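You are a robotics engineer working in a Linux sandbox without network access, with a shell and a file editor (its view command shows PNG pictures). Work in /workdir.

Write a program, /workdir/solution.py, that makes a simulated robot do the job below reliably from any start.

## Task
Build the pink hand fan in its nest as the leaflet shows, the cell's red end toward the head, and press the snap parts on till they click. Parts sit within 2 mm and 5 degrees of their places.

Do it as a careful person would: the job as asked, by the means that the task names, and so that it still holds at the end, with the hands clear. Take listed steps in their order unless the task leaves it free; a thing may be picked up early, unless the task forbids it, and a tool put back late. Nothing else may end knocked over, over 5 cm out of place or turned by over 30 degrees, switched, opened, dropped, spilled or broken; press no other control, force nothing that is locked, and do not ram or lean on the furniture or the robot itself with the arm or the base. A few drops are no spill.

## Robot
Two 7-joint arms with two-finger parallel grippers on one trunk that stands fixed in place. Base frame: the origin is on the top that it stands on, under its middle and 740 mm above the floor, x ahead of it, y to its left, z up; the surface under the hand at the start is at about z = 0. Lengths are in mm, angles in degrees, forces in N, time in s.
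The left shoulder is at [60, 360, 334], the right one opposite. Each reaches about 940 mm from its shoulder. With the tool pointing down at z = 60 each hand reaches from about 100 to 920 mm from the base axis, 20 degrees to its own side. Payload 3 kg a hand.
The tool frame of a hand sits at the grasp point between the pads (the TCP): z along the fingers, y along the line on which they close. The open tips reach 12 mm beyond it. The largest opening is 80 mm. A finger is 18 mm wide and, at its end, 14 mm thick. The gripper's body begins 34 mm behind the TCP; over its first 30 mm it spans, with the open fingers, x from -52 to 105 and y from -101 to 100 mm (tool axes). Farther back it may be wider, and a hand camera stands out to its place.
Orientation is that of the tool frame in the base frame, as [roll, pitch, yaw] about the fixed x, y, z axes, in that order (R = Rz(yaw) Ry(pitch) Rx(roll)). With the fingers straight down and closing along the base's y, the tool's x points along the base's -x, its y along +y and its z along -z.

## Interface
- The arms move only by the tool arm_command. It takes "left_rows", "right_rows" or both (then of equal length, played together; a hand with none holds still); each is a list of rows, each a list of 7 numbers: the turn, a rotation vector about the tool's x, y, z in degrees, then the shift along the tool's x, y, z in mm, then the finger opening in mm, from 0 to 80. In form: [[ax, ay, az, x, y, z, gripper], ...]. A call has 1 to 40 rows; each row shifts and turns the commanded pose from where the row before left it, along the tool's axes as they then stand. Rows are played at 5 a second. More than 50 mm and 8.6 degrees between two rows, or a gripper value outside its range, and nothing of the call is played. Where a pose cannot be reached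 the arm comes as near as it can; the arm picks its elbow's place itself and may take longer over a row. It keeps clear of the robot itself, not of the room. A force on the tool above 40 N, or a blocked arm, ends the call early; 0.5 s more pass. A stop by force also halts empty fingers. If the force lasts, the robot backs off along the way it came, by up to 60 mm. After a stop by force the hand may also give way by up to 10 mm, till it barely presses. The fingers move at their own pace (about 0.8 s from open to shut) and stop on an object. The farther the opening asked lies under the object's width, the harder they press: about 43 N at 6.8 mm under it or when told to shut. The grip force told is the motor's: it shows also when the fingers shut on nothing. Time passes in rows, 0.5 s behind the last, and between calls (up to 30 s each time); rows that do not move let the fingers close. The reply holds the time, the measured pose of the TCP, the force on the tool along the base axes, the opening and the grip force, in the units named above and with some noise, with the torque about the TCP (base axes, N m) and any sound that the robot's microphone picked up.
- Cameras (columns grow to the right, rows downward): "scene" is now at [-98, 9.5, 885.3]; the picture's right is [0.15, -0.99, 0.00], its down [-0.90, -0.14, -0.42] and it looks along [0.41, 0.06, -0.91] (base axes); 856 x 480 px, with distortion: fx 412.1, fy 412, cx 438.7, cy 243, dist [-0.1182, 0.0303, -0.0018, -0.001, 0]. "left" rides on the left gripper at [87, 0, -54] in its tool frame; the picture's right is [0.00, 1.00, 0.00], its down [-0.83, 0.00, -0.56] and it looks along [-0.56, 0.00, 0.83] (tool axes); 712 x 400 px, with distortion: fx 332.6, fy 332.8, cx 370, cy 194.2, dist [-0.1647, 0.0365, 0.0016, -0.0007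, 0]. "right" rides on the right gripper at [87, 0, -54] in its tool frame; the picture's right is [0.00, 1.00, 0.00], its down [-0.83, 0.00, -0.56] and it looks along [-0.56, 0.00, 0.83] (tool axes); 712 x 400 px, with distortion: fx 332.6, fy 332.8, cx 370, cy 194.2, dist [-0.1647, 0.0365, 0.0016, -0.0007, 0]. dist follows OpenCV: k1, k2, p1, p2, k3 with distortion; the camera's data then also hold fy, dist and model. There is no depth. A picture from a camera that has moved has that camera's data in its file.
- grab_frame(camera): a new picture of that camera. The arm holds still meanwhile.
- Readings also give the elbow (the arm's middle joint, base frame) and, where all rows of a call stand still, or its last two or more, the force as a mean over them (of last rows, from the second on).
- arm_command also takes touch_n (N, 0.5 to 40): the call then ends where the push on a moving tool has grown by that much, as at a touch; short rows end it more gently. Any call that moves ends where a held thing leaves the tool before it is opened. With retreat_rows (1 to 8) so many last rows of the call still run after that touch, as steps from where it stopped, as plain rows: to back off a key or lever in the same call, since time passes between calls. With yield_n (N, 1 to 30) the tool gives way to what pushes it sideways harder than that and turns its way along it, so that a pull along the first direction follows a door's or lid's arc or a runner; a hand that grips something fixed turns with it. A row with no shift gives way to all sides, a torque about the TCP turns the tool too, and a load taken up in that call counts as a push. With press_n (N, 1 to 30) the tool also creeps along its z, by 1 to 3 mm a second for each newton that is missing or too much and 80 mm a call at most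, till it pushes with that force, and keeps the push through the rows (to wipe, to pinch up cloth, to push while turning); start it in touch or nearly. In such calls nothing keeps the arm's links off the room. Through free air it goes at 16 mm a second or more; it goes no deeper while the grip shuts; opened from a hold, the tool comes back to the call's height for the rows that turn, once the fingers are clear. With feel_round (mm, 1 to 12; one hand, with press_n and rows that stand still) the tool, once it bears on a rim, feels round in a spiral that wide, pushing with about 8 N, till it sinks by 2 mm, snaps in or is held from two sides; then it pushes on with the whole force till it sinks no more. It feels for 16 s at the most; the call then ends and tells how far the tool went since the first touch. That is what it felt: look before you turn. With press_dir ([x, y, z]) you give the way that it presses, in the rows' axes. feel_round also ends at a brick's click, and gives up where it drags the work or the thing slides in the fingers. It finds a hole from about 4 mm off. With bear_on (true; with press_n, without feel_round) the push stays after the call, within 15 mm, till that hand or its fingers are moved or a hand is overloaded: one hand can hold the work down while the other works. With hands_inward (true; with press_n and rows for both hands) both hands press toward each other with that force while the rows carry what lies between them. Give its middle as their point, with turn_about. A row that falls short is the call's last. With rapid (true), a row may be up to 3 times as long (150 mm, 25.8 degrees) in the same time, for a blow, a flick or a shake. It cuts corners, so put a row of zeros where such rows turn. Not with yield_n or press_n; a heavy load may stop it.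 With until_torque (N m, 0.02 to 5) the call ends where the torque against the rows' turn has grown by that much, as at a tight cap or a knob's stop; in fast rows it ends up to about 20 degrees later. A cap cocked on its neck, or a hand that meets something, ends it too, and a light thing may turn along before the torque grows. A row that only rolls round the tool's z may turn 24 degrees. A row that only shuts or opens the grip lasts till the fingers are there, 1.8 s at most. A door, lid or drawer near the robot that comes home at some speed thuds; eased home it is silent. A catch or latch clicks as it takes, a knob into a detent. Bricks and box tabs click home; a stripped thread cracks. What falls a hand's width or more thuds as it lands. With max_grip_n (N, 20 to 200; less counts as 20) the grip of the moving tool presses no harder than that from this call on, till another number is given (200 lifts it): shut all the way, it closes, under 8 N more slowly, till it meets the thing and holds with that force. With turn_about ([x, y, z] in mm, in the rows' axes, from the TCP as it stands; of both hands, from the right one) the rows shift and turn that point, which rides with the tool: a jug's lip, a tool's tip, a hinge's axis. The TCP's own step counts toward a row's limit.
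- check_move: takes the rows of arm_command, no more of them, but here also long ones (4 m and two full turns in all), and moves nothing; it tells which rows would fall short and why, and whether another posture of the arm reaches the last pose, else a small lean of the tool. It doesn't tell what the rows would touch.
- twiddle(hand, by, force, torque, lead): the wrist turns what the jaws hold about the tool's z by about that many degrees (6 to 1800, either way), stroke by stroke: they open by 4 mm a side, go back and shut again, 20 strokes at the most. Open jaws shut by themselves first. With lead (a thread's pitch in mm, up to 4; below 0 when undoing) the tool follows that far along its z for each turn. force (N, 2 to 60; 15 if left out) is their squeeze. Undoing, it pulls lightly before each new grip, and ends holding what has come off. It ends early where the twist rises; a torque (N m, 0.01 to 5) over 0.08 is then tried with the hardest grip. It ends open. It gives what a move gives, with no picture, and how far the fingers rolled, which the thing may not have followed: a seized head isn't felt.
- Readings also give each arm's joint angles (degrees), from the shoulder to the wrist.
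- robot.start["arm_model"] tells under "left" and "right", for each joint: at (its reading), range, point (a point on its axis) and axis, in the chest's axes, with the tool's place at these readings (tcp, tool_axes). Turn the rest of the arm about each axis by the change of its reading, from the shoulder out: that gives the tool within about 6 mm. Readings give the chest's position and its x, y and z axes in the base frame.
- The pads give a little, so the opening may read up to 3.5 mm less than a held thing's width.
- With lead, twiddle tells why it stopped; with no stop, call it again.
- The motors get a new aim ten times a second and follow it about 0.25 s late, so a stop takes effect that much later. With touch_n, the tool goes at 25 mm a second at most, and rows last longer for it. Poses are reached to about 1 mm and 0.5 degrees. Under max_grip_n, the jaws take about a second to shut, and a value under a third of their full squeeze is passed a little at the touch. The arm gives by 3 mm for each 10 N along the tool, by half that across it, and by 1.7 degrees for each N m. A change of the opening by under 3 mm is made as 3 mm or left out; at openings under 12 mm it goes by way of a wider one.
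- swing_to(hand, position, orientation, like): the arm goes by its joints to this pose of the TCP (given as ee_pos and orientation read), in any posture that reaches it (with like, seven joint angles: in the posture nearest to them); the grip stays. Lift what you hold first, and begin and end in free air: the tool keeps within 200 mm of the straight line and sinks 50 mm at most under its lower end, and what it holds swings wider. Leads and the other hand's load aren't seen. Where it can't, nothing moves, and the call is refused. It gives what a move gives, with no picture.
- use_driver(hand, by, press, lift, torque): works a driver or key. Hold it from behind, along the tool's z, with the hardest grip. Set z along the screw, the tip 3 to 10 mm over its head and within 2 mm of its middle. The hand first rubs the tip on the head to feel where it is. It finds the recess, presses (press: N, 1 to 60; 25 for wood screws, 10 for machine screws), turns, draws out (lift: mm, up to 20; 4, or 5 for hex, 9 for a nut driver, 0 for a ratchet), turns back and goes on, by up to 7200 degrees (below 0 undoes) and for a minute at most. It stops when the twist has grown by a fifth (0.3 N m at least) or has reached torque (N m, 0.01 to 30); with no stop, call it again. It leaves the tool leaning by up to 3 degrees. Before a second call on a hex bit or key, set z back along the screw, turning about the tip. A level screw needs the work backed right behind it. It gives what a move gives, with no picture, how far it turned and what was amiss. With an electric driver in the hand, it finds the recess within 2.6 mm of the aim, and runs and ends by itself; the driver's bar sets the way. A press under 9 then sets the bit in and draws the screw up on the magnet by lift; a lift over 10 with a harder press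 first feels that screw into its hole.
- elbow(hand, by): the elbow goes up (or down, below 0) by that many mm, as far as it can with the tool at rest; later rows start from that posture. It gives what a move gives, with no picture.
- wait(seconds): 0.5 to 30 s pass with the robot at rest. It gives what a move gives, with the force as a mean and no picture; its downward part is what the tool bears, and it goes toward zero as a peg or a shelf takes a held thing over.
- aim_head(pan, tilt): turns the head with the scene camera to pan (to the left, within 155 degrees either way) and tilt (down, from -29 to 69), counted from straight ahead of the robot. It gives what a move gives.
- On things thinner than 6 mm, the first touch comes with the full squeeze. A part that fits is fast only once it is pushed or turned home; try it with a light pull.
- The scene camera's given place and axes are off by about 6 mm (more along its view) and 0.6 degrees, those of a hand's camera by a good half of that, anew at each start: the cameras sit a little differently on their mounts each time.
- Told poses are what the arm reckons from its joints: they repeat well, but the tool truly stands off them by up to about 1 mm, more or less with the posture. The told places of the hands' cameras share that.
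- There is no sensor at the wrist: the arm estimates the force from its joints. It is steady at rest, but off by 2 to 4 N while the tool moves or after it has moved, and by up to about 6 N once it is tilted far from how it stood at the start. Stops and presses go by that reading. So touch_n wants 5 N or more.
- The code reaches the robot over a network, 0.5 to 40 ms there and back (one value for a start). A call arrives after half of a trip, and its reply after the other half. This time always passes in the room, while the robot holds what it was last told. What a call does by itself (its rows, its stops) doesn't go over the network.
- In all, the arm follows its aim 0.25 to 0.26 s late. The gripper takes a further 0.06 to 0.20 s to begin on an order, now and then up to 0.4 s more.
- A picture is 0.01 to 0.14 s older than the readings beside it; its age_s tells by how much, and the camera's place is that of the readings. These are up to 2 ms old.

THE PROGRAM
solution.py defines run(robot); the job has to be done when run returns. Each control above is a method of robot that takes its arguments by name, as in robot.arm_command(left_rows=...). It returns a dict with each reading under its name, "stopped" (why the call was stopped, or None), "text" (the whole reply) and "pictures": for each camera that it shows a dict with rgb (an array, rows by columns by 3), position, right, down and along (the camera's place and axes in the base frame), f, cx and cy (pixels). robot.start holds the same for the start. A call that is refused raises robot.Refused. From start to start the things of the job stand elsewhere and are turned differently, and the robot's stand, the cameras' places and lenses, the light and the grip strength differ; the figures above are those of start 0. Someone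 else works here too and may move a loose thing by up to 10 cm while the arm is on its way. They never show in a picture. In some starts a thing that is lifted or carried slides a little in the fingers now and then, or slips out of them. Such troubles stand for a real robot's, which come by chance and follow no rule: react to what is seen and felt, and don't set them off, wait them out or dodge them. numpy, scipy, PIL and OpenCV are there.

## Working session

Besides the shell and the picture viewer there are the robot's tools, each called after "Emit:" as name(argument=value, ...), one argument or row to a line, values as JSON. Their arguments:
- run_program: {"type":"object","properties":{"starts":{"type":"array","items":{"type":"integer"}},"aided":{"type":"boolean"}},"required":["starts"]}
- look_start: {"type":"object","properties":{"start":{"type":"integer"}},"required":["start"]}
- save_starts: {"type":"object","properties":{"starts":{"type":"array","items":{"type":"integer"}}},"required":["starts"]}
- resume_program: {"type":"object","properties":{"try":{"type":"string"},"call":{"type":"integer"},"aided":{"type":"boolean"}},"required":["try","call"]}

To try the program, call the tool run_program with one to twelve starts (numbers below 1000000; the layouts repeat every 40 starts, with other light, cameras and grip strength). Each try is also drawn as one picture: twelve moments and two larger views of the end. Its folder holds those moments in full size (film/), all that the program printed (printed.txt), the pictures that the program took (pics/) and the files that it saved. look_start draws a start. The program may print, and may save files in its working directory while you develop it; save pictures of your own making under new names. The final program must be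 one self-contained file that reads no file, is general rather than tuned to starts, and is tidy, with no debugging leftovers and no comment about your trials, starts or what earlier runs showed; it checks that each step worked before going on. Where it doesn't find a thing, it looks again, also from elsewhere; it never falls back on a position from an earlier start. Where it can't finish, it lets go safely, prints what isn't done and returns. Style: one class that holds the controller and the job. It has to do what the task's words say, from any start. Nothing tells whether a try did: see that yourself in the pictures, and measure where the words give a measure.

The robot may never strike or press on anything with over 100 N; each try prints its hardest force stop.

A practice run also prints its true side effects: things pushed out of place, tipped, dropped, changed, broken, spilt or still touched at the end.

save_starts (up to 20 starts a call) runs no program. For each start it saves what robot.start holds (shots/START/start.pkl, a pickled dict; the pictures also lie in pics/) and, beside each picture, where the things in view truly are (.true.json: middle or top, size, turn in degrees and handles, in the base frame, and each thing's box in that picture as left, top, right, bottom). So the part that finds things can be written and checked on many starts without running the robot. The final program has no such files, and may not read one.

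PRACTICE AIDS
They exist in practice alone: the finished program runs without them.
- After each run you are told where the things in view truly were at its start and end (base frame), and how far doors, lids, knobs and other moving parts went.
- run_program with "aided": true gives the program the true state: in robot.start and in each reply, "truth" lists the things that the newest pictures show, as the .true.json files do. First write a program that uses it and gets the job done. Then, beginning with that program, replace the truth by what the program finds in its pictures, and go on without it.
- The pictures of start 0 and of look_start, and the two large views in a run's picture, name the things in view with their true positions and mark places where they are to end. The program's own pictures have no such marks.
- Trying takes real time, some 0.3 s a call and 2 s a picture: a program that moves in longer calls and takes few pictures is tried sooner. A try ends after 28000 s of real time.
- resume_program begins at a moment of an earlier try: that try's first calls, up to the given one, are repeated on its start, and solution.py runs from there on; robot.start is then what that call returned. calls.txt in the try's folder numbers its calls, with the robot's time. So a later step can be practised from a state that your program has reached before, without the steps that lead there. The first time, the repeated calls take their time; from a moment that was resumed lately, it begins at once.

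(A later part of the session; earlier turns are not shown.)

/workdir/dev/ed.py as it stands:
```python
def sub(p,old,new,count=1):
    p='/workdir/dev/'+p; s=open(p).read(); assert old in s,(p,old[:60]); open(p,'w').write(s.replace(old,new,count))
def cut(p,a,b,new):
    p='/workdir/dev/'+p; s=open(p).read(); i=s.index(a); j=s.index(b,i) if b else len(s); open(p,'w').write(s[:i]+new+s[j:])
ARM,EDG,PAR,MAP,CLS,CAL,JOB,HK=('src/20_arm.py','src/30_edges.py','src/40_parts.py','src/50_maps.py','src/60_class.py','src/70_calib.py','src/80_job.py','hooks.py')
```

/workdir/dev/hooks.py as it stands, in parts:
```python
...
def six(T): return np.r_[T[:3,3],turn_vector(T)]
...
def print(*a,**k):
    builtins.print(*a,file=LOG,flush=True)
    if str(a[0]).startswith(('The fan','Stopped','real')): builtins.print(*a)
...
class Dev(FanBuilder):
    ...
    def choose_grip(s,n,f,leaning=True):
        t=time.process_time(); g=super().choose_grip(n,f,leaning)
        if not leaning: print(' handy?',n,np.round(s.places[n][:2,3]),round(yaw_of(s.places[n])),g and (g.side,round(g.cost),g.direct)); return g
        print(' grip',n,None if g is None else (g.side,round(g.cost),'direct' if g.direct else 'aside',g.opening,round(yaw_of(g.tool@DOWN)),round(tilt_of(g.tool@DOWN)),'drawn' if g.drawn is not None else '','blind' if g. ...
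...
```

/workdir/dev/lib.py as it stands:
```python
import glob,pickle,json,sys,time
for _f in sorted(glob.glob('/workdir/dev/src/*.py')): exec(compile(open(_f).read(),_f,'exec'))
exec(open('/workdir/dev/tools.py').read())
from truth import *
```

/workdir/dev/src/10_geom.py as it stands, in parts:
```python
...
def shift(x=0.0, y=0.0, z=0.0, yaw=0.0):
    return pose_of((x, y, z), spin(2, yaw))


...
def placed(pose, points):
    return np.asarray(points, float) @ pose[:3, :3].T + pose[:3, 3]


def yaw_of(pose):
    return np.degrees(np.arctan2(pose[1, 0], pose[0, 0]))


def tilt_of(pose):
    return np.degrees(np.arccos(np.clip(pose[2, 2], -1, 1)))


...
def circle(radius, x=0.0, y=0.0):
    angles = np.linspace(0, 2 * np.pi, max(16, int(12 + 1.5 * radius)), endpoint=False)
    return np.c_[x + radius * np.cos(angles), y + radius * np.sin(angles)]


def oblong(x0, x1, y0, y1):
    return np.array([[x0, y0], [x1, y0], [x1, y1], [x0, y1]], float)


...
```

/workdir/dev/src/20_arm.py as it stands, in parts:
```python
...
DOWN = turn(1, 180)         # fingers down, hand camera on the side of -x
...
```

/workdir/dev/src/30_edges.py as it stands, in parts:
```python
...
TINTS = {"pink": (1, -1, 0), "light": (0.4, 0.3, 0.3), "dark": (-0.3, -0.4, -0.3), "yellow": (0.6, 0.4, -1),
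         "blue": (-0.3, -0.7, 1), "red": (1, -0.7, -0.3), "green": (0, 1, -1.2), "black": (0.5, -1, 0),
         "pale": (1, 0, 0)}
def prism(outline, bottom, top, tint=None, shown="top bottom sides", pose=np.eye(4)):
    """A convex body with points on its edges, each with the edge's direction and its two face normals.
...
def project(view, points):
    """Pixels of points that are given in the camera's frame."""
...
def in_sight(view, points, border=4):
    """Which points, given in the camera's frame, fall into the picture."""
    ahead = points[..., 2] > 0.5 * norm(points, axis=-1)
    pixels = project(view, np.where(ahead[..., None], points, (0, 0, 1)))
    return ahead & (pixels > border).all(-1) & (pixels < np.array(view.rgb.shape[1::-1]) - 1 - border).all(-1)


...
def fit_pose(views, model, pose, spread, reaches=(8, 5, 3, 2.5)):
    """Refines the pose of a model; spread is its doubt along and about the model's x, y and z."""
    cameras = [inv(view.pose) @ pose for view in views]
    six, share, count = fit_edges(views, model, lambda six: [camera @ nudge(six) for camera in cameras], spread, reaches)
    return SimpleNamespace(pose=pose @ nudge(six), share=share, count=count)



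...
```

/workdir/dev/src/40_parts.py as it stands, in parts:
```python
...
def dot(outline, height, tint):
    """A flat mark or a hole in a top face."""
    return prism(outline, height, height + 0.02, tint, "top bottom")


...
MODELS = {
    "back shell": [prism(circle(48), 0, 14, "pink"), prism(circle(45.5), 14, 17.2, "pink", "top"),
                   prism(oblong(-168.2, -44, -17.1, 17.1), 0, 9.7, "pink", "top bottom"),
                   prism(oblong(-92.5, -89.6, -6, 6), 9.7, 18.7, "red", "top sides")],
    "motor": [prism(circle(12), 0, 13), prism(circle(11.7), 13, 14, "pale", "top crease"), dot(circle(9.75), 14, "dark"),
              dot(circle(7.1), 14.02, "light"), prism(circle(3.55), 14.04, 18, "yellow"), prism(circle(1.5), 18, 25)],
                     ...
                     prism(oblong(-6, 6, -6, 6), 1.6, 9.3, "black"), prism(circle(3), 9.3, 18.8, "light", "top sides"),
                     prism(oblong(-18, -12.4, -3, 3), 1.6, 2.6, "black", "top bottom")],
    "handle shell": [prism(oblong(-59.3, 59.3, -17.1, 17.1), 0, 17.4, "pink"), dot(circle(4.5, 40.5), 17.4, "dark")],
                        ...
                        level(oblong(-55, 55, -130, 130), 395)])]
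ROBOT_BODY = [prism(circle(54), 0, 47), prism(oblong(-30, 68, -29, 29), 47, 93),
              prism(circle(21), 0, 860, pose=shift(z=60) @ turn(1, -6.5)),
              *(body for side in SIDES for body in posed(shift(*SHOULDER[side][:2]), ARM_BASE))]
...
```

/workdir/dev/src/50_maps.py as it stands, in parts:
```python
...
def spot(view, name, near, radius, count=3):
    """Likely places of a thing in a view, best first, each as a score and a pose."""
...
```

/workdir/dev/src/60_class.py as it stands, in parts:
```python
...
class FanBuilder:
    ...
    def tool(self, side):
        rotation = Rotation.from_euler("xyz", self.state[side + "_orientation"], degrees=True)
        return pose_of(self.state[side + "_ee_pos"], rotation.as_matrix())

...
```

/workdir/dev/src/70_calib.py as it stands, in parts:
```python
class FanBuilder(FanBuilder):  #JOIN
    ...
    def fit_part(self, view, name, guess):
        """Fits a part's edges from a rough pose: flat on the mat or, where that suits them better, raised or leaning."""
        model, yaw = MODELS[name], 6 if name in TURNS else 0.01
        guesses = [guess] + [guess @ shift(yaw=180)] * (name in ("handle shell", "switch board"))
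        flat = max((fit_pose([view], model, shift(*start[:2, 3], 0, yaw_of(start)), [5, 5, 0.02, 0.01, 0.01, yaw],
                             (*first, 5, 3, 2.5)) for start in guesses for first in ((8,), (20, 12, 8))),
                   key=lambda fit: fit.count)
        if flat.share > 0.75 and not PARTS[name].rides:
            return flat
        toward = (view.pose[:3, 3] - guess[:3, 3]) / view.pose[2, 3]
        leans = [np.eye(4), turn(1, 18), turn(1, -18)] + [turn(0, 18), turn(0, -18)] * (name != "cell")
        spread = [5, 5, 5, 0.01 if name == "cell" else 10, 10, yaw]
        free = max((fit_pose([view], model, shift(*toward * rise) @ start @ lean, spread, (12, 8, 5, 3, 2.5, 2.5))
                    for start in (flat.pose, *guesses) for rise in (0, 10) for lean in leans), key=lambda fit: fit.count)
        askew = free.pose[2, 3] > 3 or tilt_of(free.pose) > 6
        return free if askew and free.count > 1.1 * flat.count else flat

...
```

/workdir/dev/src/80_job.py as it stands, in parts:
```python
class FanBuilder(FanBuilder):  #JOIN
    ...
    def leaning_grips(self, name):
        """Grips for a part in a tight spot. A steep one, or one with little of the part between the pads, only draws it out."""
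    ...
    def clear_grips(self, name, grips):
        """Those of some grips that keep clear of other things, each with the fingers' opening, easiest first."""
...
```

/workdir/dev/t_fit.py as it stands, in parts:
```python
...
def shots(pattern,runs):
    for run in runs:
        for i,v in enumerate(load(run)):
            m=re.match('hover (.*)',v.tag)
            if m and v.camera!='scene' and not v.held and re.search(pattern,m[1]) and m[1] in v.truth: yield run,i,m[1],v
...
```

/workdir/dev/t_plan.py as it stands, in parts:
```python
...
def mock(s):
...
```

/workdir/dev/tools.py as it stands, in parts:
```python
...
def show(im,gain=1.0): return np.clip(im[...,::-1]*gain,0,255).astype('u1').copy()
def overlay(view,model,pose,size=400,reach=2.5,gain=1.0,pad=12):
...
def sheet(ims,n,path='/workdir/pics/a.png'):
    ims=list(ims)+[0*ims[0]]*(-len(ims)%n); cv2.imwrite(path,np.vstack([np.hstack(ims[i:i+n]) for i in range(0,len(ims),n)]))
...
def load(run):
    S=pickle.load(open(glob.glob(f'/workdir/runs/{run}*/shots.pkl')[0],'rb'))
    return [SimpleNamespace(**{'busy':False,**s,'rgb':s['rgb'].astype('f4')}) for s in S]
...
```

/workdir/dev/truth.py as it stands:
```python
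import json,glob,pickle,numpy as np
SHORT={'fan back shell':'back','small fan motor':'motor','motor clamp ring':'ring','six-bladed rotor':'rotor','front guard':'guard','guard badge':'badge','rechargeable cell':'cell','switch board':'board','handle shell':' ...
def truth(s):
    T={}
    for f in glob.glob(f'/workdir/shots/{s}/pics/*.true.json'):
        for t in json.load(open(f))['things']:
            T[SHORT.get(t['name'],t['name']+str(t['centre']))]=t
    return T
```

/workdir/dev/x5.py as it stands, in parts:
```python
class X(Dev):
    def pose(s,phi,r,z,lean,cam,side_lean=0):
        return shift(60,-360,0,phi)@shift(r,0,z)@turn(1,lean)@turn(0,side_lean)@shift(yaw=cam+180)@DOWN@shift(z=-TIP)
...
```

View /workdir/pics/a.png

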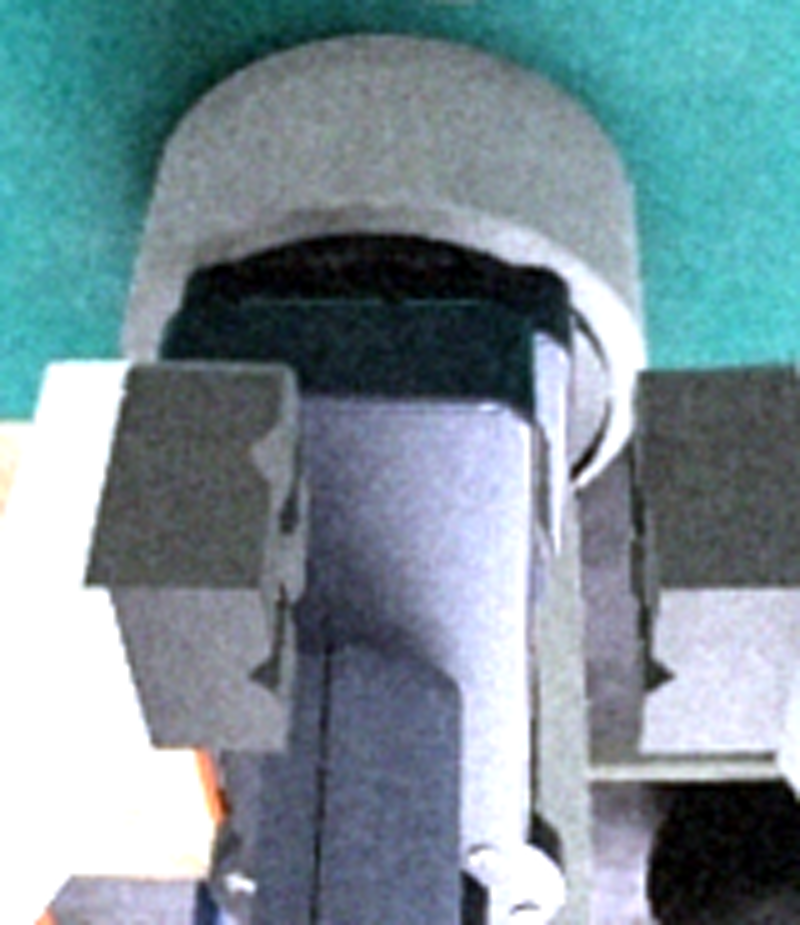

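```bash
cd /workdir/dev; cat > t.py <<'E'
exec(open('/workdir/dev/lib.py').read())
def wire(im,v,b,col,M):
    c=b.corners; n=len(c)//2
    for i in range(n):
        for p,q in ((c[i],c[(i+1)%n]),(c[n+i],c[n+(i+1)%n]))+(((c[i],c[n+i]),) if n<6 else ()):
            pts=placed(inv(v.pose),np.linspace(p,q,20)); ok=in_sight(v,pts,-200)
            if ok.sum()>1: cv2.polylines(im,[(project(v,pts[ok])@M[:,:2].T+M[:,2]).astype(np.int32)],False,col,1)
C=[]
for d in sorted(glob.glob('/workdir/runs/02[2-5]*/shots.pkl')):
    for i,v in enumerate(load(d.split('/')[-2])):
        if v.camera!='scene':
            p=placed(inv(v.pose),[[74,0,100],[30,0,70]])
            if in_sight(v,p,25).all() and norm(p[0])<420: C.append((d.split('/')[-2],i,v))
print([(r[-3:],i,v.pose[:3,3].round().tolist()) for r,i,v in C])
B=[prism(circle(54),0,47),prism(oblong(-40,75,-27,27),88,109),prism(oblong(-45,45,-36,36),47,88)]
ims=[]
C.sort(key=lambda c:-abs(c[2].pose[1,3])/norm(c[2].pose[:3,3]))
for r,i,v in C[:6]:
    p=placed(inv(v.pose),[30,0,70]); c=project(v,p); sc=450/(2*100*332/p[2])
    M=np.array([[-sc,0,225+sc*c[0]],[0,-sc,225+sc*c[1]]]); im=cv2.warpAffine(show(v.rgb,1.8),M,(450,450),flags=cv2.INTER_CUBIC)
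    for b in B: wire(im,v,b,(0,255,255),M)
    ims.append(im)
sheet(ims,3)
E
python t.py
```

```text
[('t67', 15, [198.0, -91.0, 248.0]), ('t67', 23, [199.0, -92.0, 248.0]), ('t70', 19, [251.0, -21.0, 248.0]), ('t70', 20, [61.0, -6.0, 152.0]), ('t70', 24, [251.0, -20.0, 248.0]), ('t70', 25, [61.0, -6.0, 153.0]), ('t70', 29, [251.0, -21.0, 249.0]), ('t70', 37, [251.0, -20.0, 249.0]), ('t72', 24, [170.0, -85.0, 233.0]), ('107', 16, [205.0, -84.0, 245.0]), ('107', 25, [205.0, -84.0, 246.0]), ('110', 20, [251.0, -19.0, 249.0]), ('110', 21, [59.0, -8.0, 153.0]), ('110', 25, [252.0, -20.0, 248.0]), ('110', 26, [60.0, -8.0, 153.0]), ('110', 30, [251.0, -20.0, 248.0]), ('110', 38, [252.0, -20.0, 248.0]), ('t86', 33, [148.0, -35.0, 242.0]), ('t86', 48, [147.0, -34.0, 243.0])]
```

View /workdir/pics/a.png

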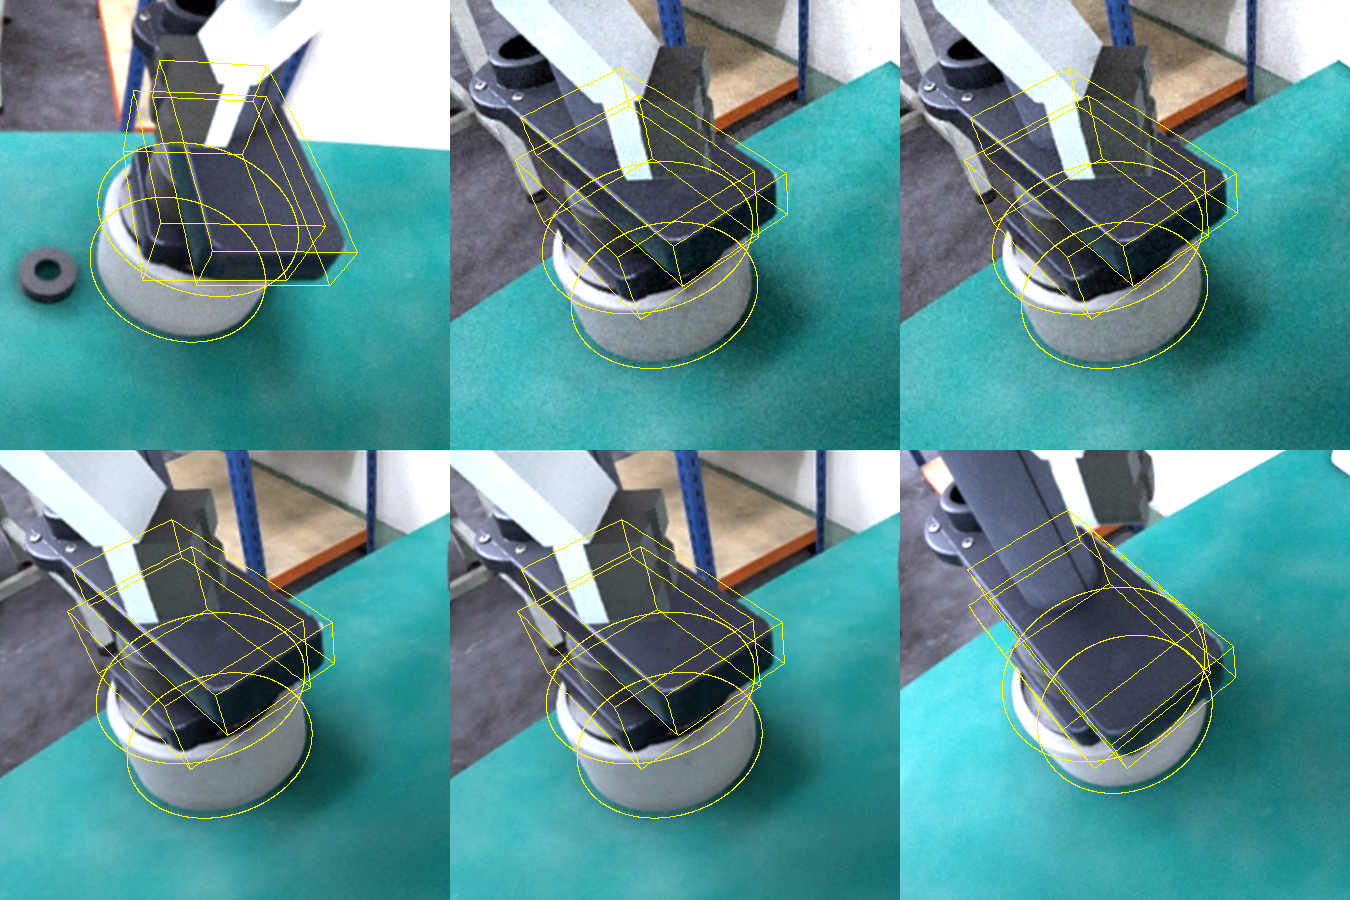

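```bash
cd /workdir/dev; python - <<'E'
from ed import *
sub(PAR,"ROBOT_BODY = [prism(circle(54), 0, 47), prism(oblong(-30, 68, -29, 29), 47, 93),\n","ROBOT_BODY = [prism(circle(54), 0, 47), prism(oblong(-45, 45, -36, 36), 47, 87), prism(oblong(-130, 76, -28, 28), 87, 110),\n")
E
(python t_plan.py 30 6 4 10 13 17 > /tmp/p1 &  python t_plan.py 21 28 32 33 39 27 20 > /tmp/p2; wait); cat /tmp/p1 /tmp/p2
```

```text
30 lr  6
6 lr button:lA569,t28 7
4 lr ring:lA545,t22 cell:lA527,t10 board:rA511,t12 handle:rA555,t10 18
10 lr rotor:lA550,t12 badge:rA575,t22 handle:rA560,t16 15
13 lr [cell up:l70] [board up:r88] guard:l258,t0 7
17 lr [cell up:r60] badge:lA626,t28 board:rA474,t0 handle:l291,t0 button:rA488,t12 15
21 lr back:l445,t0 ring:rA552,t28 cell:lA587,t42D board:lA689,t22 handle:l450,t0 19
28 lr [board up:r86] ring:rA516,t22 cell:lA719,t33 handle:rA501,t12 12
32 lr ring:lA747,t48D guard:l255,t0 badge:lA495,t12 cell:l322,t0 handle:rA519,t0 15
33 lr [cell up:l280] board:r261,t0 8
39 lr badge:lA570,t12 board:lA492,t0 handle:rA585,t16 19
27 l [cell up:l184] back:l312,t0 ring:lA507,t12 board:l455,t0 button:l442,t0 9
20 lr motor:lA490,t12 board:rA445,t0 handle:rA530,t12 button:lA801,t33D 17
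```

```bash
cd /workdir/dev; cat > t.py <<'E'
from t_plan import *
for s in (30,70):
    b=mock(s); print({k:p[:2,3].round().tolist() for k,p in b.places.items()})
b=mock(70); b.places['motor']=shift(80,-14); del b.places['back shell']; b.built=['back shell']
t=time.time(); g=b.choose_grip('motor',True); print(time.time()-t)
print(g and (g.side,g.cost,g.direct,g.blind,g.drawn is not None,yaw_of(g.tool@DOWN),tilt_of(g.tool@DOWN),g.tool[:3,3],g.opening,g.posture))
for g in b.clear_grips('motor',b.leaning_grips('motor'))[:12]: print(round(g.cost),g.blind,g.drawn is not None,six(g.tool@DOWN),g.opening)
E
python t.py
```

```text
{'back shell': [373.0, 295.0], 'clamp ring': [367.0, -191.0], 'rotor': [219.0, -269.0], 'front guard': [320.0, 547.0], 'badge': [154.0, 39.0], 'cell': [453.0, 3.0], 'switch board': [269.0, -239.0], 'handle shell': [290.0, 402.0], 'push button': [431.0, -67.0], 'cell rest': [288.0, -35.0]}Traceback (most recent call last):
  File "/workdir/dev/t.py", line 3, in <module>
    b=mock(s); print({k:p[:2,3].round().tolist() for k,p in b.places.items()})
  File "/workdir/dev/t_plan.py", line 6, in mock
    n,plate=N[s]; b.gains['scene']=200/plate; v=b.view_of('scene',d['pictures']['scene'])
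            ~^^^
KeyError: 70
```

```bash
cd /workdir/dev; cat > t.py <<'E'
from t_plan import *
b=mock(30); b.places['motor']=shift(80,-14); del b.places['back shell']; b.built=['back shell']
t=time.time(); g=b.choose_grip('motor',True); print(time.time()-t)
print(g and (g.side,g.cost,g.direct,g.blind,g.drawn is not None,yaw_of(g.tool@DOWN),tilt_of(g.tool@DOWN),g.tool[:3,3],g.opening,g.posture))
for g in b.clear_grips('motor',b.leaning_grips('motor'))[:12]: print(round(g.cost),g.blind,g.drawn is not None,six(g.tool@DOWN),g.opening)
for s in range(40):
    T=truth(s); miss=[k for k in NM.values() if k not in T]
    near={k:np.round(t['centre'][:2]).tolist() for k,t in T.items() if norm(t['centre'][:2])<150}
    if miss or near: print(s,miss,near)
E
python t.py
```

```text
4.589373588562012
('left', np.float64(729.8721937732431), False, np.False_, True, np.float64(-53.30821353387208), np.float64(47.999999999999986), array([ 85.42, -21.27,  19.11]), 39, array([ 75.78,  32.58,   0.33, 119.48,  17.24,  74.29,  11.  ]))
280 False True [ 88.82 -16.09  19.11   5.57  47.78 -12.52] 39
280 False True [ 89.   -12.94  19.11  -2.8   47.94   6.3 ] 39
280 False True [ 85.42 -21.27  19.11  22.29  44.41 -50.06] 39
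280 False True [ 87.58 -18.98  19.11  13.94  46.61 -31.32] 39
292 False True [ 88.82 -16.09  19.11   5.57  47.78 -12.52] 33
292 False True [ 89.   -12.94  19.11  -2.8   47.94   6.3 ] 33
292 False True [ 85.42 -21.27  19.11  22.29  44.41 -50.06] 33
292 False True [ 87.58 -18.98  19.11  13.94  46.61 -31.32] 33
310 False True [ 86.6  -20.22  19.11  18.12  45.64 -40.7 ] 39
310 False True [ 86.6  -20.22  19.11  18.12  45.64 -40.7 ] 39
310 False True [ 88.33 -17.59  19.11   9.76  47.32 -21.92] 39
310 False True [ 89.05 -14.52  19.11   1.39  47.99  -3.11] 39
2 ['button', 'rest'] {}
4 ['button', 'rest'] {'ring': [47.0, -85.0]}
5 [] {'badge': [115.0, 90.0], 'cell': [124.0, 6.0]}
6 ['cell'] {'motor': [97.0, -104.0]}
10 [] {'badge': [113.0, 25.0]}
12 ['rest'] {}
15 ['rest'] {}
17 ['rest'] {}
18 ['ring'] {}
20 ['rest'] {}
21 [] {'ring': [63.0, 83.0]}
22 ['rest'] {}
24 [] {'ring': [115.0, 44.0]}
26 ['rest'] {}
27 ['motor', 'handle', 'rest'] {}
28 ['rest'] {'ring': [131.0, 18.0]}
29 ['rest'] {}
30 ['motor'] {}
32 ['rest'] {'ring': [12.0, -80.0]}
34 ['rest'] {}
35 ['rest'] {}
36 ['button'] {}
39 ['rest'] {'handle': [59.0, 130.0], 'button': [139.0, 15.0]}
```

```bash
cd /workdir/dev; grep -n "switch board" ../runs/025_start119/log.txt | cut -c1-150 | head -40; python t_fit.py "switch board" 025 024 2>&1 | cut -c1-150
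```

```text
10:--- move aside switch board {'only_if_askew': True}
11: grip switch board ('left', 61, 'aside', 27, -123, 0, '', '', [60, 40, 17, 104, -17, 38, -37]) 1.8
12: fit switch board [ 219.43 -263.97   -0.  ] 60 tilt 0 0.75 48
13: grip switch board ('left', 51, 'aside', 27, -120, 0, '', '', [59, 40, 17, 105, -18, 38, -33]) 0.1
155:===== switch board 372 562.6
156: grip switch board ('left', 173, 'direct', 27, -120, 0, '', '', [59, 40, 17, 105, -18, 38, -33]) 0.1
157: fit switch board [ 219.66 -264.03    0.  ] -120 tilt 0 0.64 43
158: unsure switch board True
159: grip switch board ('left', 85, 'direct', 27, -120, 0, '', '', [59, 40, 18, 105, -18, 38, -33]) 0.1
160: fit switch board [ 219.7  -263.87   -0.  ] -121 tilt 0 0.62 42
161: grip switch board ('left', 86, 'direct', 27, -121, 0, '', '', [61, 40, 16, 105, -16, 38, -35]) 0.1
162: fit switch board [ 219.29 -264.08    0.  ] 60 tilt 0 0.73 45
163: grip switch board ('left', 137, 'direct', 27, -120, 0, '', '', [60, 40, 17, 105, -18, 38, -33]) 0.1
024_start55 13 switch board NOT FOUND [397.0, -279.0, 10.0] [(np.float64(0.23), np.int64(10)), (np.float64(0.21), np.int64(13))]
024_start55 39 switch board z 10.0 tilt 0 0 err [ 0.6 -0.4 -0.6] 1 0.96 64 0.6s 
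024_start56 12 switch board z 10.0 tilt 0 0 err [ 0.2 -0.2 -0.6] 0 1.0 57 0.7s 
024_start56 35 switch board z 10.0 tilt 0 0 err [-0.2  0.  -0.6] 0 0.97 65 0.8s 
024_start58 13 switch board z 10.0 tilt 0 0 err [ 0.3 -0.4 -0.6] 0 0.99 67 0.8s 
024_start58 38 switch board z 10.0 tilt 0 0 err [-0.1 -0.2 -0.6] 0 0.97 66 0.8s 
024_start59 13 switch board z 13.0 tilt 11 11 err [-1.  -0.2 -0.1] 1 0.94 64 0.8s 
024_start59 14 switch board z 13.0 tilt 11 11 err [-1.  -0.3 -0.1] 1 1.0 67 0.8s 
024_start59 37 switch board z 10.0 tilt 0 0 err [-0.  -0.7 -0.6] 0 1.0 67 0.8s 
024_start62 12 switch board z 10.0 tilt 0 0 err [-0.5 -0.5 -0.6] 0 0.92 60 0.7s 
024_start62 13 switch board z 10.0 tilt 0 0 err [-0.8 -0.8 -0.6] 0 0.83 57 0.7s 
024_start62 37 switch board z 10.0 tilt 0 0 err [-0.8 -0.6 -0.6] 0 1.0 67 0.7s 
024_start63 13 switch board z 20.0 tilt 0 1 err [-2.3 -0.7 -2.6] 2 0.81 52 0.8s <<<<
024_start63 14 switch board z 20.0 tilt 0 0 err [-0.2 -0.  -0.1] 0 0.78 51 0.8s 
024_start63 36 switch board z 10.0 tilt 0 0 err [-0.4 -0.5 -0.6] 0 1.0 67 0.8s 
024_start64 12 switch board z 10.0 tilt 0 0 err [ 0.5  0.5 -0.6] -1 0.9 60 0.8s 
024_start64 13 switch board z 10.0 tilt 0 0 err [ 0.7  0.5 -0.6] -1 0.88 59 0.8s 
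024_start64 36 switch board z 10.0 tilt 0 0 err [ 0.7  0.9 -0.6] 0 0.94 63 0.6s 
024_start66 13 switch board z 10.0 tilt 0 0 err [ 0.   0.5 -0.6] 0 0.92 61 0.8s 
024_start66 38 switch board z 10.0 tilt 0 0 err [ 0.1  0.5 -0.6] 0 0.98 63 0.7s 
024_start67 8 switch board z 14.0 tilt 13 12 err [-0.6  0.2 -1.2] -1 0.97 71 0.7s 
024_start69 16 switch board z 20.0 tilt 0 1 err [-0.6  0.4 -0.8] 0 0.94 62 0.7s 
024_start69 17 switch board z 20.0 tilt 0 0 err [-0.3  0.5 -0.7] 0 0.97 65 0.8s 
024_start69 44 switch board z 10.0 tilt 0 0 err [-0.2  0.1 -0.6] 0 1.0 67 0.7s 
024_start70 12 switch board z 10.0 tilt 0 0 err [ 0.   0.5 -0.6] 0 0.74 49 0.8s 
024_start72 14 switch board z 10.0 tilt 0 0 err [ 0.1 -0.1 -0.6] 1 0.79 49 0.7s 
024_start72 41 switch board z 10.0 tilt 0 0 err [ 0.   0.  -0.6] 0 1.0 67 0.7s 
025_start101 10 switch board z 17.0 tilt 23 22 err [-0.  -0.4 -1.5] -4 0.89 63 0.8s 
025_start101 11 switch board z 17.0 tilt 23 24 err [-0.1 -1.5 -1.8] -6 0.7 47 0.8s 
025_start101 12 switch board z 17.0 tilt 23 23 err [-0.  -0.7 -2.4] -4 0.89 62 0.8s <<<<
025_start101 13 switch board z 17.0 tilt 23 24 err [-0.3 -1.7 -1.7] -5 0.7 47 0.8s 
025_start101 39 switch board z 10.0 tilt 0 0 err [ 0.3 -0.  -0.6] 0 0.93 62 0.8s 
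025_start107 8 switch board z 14.0 tilt 13 12 err [-0.5  0.3 -1.4] -1 0.97 70 0.8s 
025_start107 52 switch board z 10.0 tilt 0 0 err [ 0.5 -0.3 -0.6] 0 0.94 58 0.8s 
025_start107 53 switch board z 10.0 tilt 0 0 err [ 0.  -0.4 -0.6] 0 1.0 68 0.8s 
025_start108 12 switch board z 20.0 tilt 0 0 err [-1.3  0.2 -0.9] 0 0.83 57 0.8s 
025_start108 13 switch board z 20.0 tilt 0 0 err [-0.4 -0.3 -0.6] 0 0.89 57 0.7s 
025_start108 38 switch board z 10.0 tilt 0 0 err [ 0.1  0.1 -0.6] 0 1.0 67 0.6s 
025_start110 12 switch board NOT FOUND [267.0, -243.0, 10.0] [(np.float64(0.65), np.int64(41))]
025_start110 13 switch board z 10.0 tilt 0 0 err [-0.3  0.1 -0.6] 0 0.77 48 0.8s 
025_start111 12 switch board z 10.0 tilt 0 0 err [-0.1 -0.3 -0.6] 0 0.99 67 0.8s 
025_start111 13 switch board z 10.0 tilt 0 0 err [-0.2 -0.1 -0.6] 0 0.97 62 0.8s 
025_start111 37 switch board z 10.0 tilt 0 0 err [-0.1 -0.1 -0.6] 0 0.88 59 0.7s 
025_start113 14 switch board NOT FOUND [372.0, -518.0, 10.0] [(np.float64(0.25), np.int64(11)), (np.float64(0.25), np.int64(14))]
025_start114 13 switch board z 10.0 tilt 0 0 err [-0.8 -0.9 -0.6] -1 0.88 60 0.8s 
025_start114 35 switch board z 10.0 tilt 0 0 err [-1.2 -0.9 -0.6] 0 0.91 62 0.8s 
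025_start114 36 switch board z 10.0 tilt 0 0 err [-1.1 -1.2 -0.6] 0 0.96 64 0.7s 
025_start116 12 switch board z 10.0 tilt 0 0 err [-0.2  0.4 -0.6] 0 0.97 65 0.8s 
025_start116 13 switch board z 10.0 tilt 0 0 err [-0.1  0.6 -0.6] 0 1.0 67 0.7s 
025_start116 14 switch board z 10.0 tilt 0 0 err [-0.1  0.4 -0.6] 0 0.87 54 0.7s 
025_start116 15 switch board z 10.0 tilt 0 0 err [-0.1 -0.1 -0.6] -1 0.91 58 0.7s 
025_start116 40 switch board z 10.0 tilt 0 0 err [ 0.2 -0.3 -0.6] 0 0.99 66 0.6s 
025_start119 12 switch board z 10.0 tilt 0 0 err [-5.6 -1.4 -0.6] -90 0.77 49 0.7s <<<<
025_start119 40 switch board NOT FOUND [223.0, -266.0, 10.0] [(np.float64(0.64), np.int64(43))]
025_start119 41 switch board z 10.0 tilt 0 0 err [-1.2  5.5 -0.6] 89 0.62 42 0.8s <<<<
025_start119 42 switch board z 10.0 tilt 0 0 err [-5.7 -1.5 -0.6] -90 0.73 45 0.8s <<<<
025_start81 33 switch board z 10.0 tilt 0 0 err [-0.5  0.4 -0.6] 0 1.0 70 0.8s 
025_start81 34 switch board z 10.0 tilt 0 0 err [-0.1  0.2 -0.6] 0 0.94 63 0.8s 
025_start86 11 switch board z 10.0 tilt 0 0 err [ 0.1  0.1 -0.6] 0 0.84 57 0.8s 
025_start86 39 switch board z 10.0 tilt 0 0 err [-0.3  0.  -0.6] 0 0.91 61 0.8s 
025_start90 14 switch board z 10.0 tilt 0 0 err [-1.1  0.1 -0.6] 0 0.96 65 0.8s 
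025_start90 41 switch board z 10.0 tilt 0 0 err [-1.4  0.2 -0.6] 0 1.0 66 0.7s 
025_start90 42 switch board z 10.0 tilt 0 0 err [-1.1  0.2 -0.6] 0 0.99 66 0.8s 
```

```bash
cd /workdir/dev; cat > t.py <<'E'
from lib import *
ims=[]
for r,i in (('025_start110',12),('025_start110',13),('025_start119',12),('025_start119',40),('024_start70',12),('024_start72',14),('025_start86',11),('024_start56',12)):
    v=load(r)[i]; t=v.truth['switch board']; P=shift(*t['centre'][:2],0,t['yaw']+90)@shift(4)
    f=fit_pose([v],MODELS['switch board'],P,[2,2,.02,.01,.01,2],(5,3,2.5)); print(r,i,f.share,f.count)
    ims.append(overlay(v,MODELS['switch board'],f.pose,360,gain=1.8))
sheet(ims,4)
E
python t.py
```

```text
025_start110 12 0.6507936507936508 41
025_start110 13 0.7741935483870968 48
025_start119 12 0.8695652173913043 60
025_start119 40 0.7971014492753623 55
024_start70 12 0.7424242424242424 49
024_start72 14 0.8064516129032258 50
025_start86 11 0.8382352941176471 57
024_start56 12 1.0 57
```

View /workdir/pics/a.png

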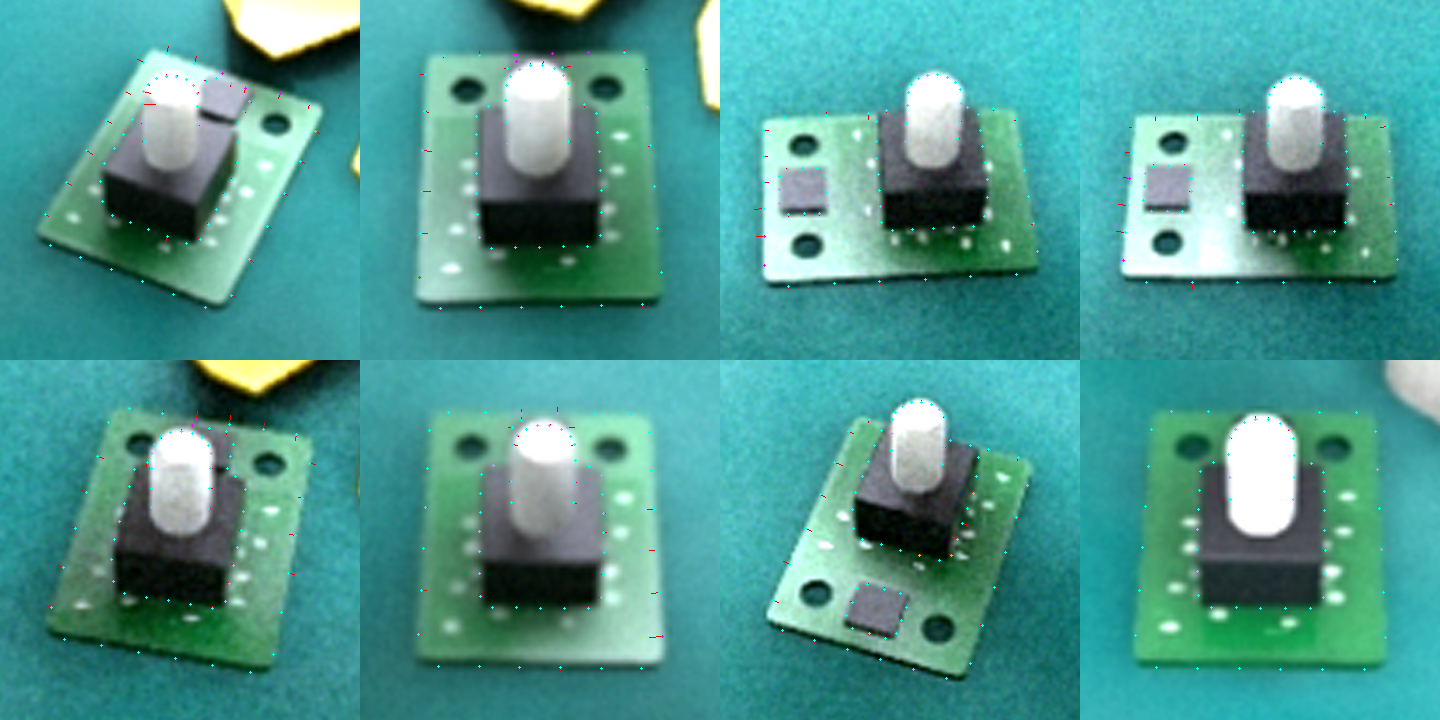

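```bash
cd /workdir/dev; python - <<'E'
from ed import *
sub(EDG,'"green": (0, 1, -1.2)','"green": (0.5, 0.6, -1.2)')
sub(PAR,'''prism(oblong(-18, -12.4, -3, 3), 1.6, 2.6, "black", "top bottom")],''','''prism(oblong(-18, -12.4, -3, 3), 1.6, 2.6, "black", "top bottom"),
                     *(dot(circle(2, -15, y)[::2], 1.6, "dark") for y in (7.5, -7.5))],''')
sub(CAL,'''        guesses = [guess] + [guess @ shift(yaw=180)] * (name in ("handle shell", "switch board"))
''','''        guesses = [guess @ shift(yaw=angle) for angle in range(0, 360, {"handle shell": 180, "switch board": 90}.get(name, 360))]
''')
E
(python t_fit.py "switch board" 025  > /tmp/p1 2>&1 & python t_fit.py "switch board" 024 022 > /tmp/p2 2>&1; wait); cat /tmp/p1 /tmp/p2 | awk '/NOT|<<</{print;next} {s=$(NF-2); if(s<0.88) print; n++; t+=s} END{print n,t/n}' | cut -c1-150
```

```text
025_start101 11 switch board z 17.0 tilt 23 22 err [-0.1 -1.5 -1.7] -6 0.68 57 1.6s 
025_start101 13 switch board z 17.0 tilt 23 24 err [-0.3 -1.7 -1.5] -5 0.66 55 1.6s 
025_start108 12 switch board z 20.0 tilt 0 0 err [-1.3  0.2 -0.9] 0 0.8 66 1.8s 
025_start110 12 switch board z 10.0 tilt 0 0 err [-0.4  0.3 -0.6] 0 0.87 62 1.7s 
025_start113 14 switch board NOT FOUND [372.0, -518.0, 10.0] [(np.float64(0.24), np.int64(16)), (np.float64(0.2), np.int64(15))]
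022_start53 17 switch board z 20.0 tilt 0 0 err [ 0.1  0.  -0.7] 0 0.86 55 2.0s 
024_start55 13 switch board NOT FOUND [397.0, -279.0, 10.0] [(np.float64(0.2), np.int64(15)), (np.float64(0.21), np.int64(15))]
024_start63 13 switch board z 20.0 tilt 0 0 err [-2.3 -0.7 -2.5] 1 0.83 60 1.6s <<<<
024_start63 14 switch board z 20.0 tilt 0 0 err [-0.1 -0.  -0.1] 0 0.84 67 1.7s 
024_start69 16 switch board z 20.0 tilt 0 0 err [-0.4  0.3 -0.5] 0 0.84 69 1.7s 
024_start69 17 switch board z 20.0 tilt 0 0 err [-0.3  0.4 -0.7] 0 0.86 71 1.7s 
024_start70 12 switch board z 10.0 tilt 0 0 err [ 0.   0.5 -0.6] -1 0.84 68 1.6s 
85 0.95
```

```bash
cd /workdir/dev; cat t_spot.py | head -40; ./tl 025 86 "===== push" 40 150
```

```text
import sys; sys.path.insert(0,'/workdir/dev')
from lib import *
N=pickle.load(open('dev/nests.pkl','rb')); R={}
for s in map(int,sys.argv[1:]):
    v=startview(s); n,plate=N[s]; v.rgb=(v.rgb*(200/plate)).astype('f4'); T=truth(s); t=time.time()
    L=T['leaflet']; c=placed(inv(v.pose)@shift(*L['centre'][:2],0,L['yaw']+90),[[x,y,z] for y in(-225,225) for x,z in((-90,0),(98,0),(0,280))]); v.covers=[SimpleNamespace(corners=c)]
    F={k:spot(v,k,placed(n,(-110,0,0)),480) for k in NM}
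    cen=lambda k,p:placed(p,(CX.get(k,0),0,0))[:2]
    off=np.median([cen(k,F[k][0][1])-T[NM[k]]['centre'][:2] for k in NM if NM[k] in T],0); o=[]
    for k in NM:
        if NM[k] not in T: o.append(f'{NM[k]}?{F[k][0][0]:.2f}'); continue
        e=[norm(cen(k,p)-T[NM[k]]['centre'][:2]-off) for _,p in F[k]]; i=0 if e[0]<10 else int(np.argmin(e)); per=TURNS.get(k,(0,))[0]
        dy=wrapped(yaw_of(F[k][i][1])-T[NM[k]]['yaw']-90,per) if per==360 else 0
        other=max([f[0] for f,d in zip(F[k],e) if d>40]+[0])
        o.append(f'{NM[k]}:{F[k][i][0]*100:.0f}/{other*100:.0f}'+('' if e[i]<10 and i==0 else f'!{i},{e[i]:.0f}')+('' if abs(dy)<15 else f'Y{dy:.0f}'))
    print(s,' '.join(o),round(time.time()-t))
===== push button 365 504.9
 search push button
survey 368 rest(239,-234)
  route right [ 315. -470.  194.] None 0 1.5
 search -> False
Stopped: the push button was not found or can't be reached. Not fitted: push button.
real 575 cpu 70
```

```bash
cd /workdir/dev; cat > t.py <<'E'
from lib import *
S=load('025_start86'); P=np.array(S[-1].truth['push button']['centre']) if 'push button' in S[-1].truth else None; print(P)
ims=[]
for i,v in enumerate(S):
    p=placed(inv(v.pose),P)
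    if in_sight(v,p,10) and (v.camera!='scene' or len(ims)<1):
        c=project(v,p); sc=300/(2*70*v.focal[0]/p[2]); M=np.array([[sc,0,150-sc*c[0]],[0,sc,150-sc*c[1]]]); im=cv2.warpAffine(show(v.rgb,1.0),M,(300,300),flags=cv2.INTER_CUBIC)
        s=spot(v,'push button',P*(1,1,0),20,1)[0]; cv2.putText(im,f'{i} {v.camera} {s[0]:.2f}',(4,16),0,.5,(0,255,255),1); ims.append(im)
        print(i,v.camera,v.rgb[int(c[1]),int(c[0])],v.rgb[int(c[1])+int(15/sc*2),int(c[0])])
sheet(ims[:8],4)
E
python t.py
```

```text
[  89. -238.    5.]
1 left [166. 171. 177.] [122. 130. 136.]
2 left [84. 84. 90.] [111. 115. 122.]
7 right [48. 50. 54.] [117. 124. 132.]
11 left [121. 121. 124.] [31. 75. 75.]
15 left [183. 188. 192.] [21. 75. 71.]
21 right [ 94. 100. 101.] [ 37.  97. 101.]
34 right [70. 74. 75.] [22. 72. 73.]
35 right [84. 89. 90.] [32. 83. 86.]
36 right [81. 85. 86.] [33. 84. 86.]
39 left [109. 111. 114.] [31. 78. 73.]
49 right [58. 62. 64.] [22. 72. 76.]
50 left [151. 157. 160.] [ 9. 47. 46.]
```

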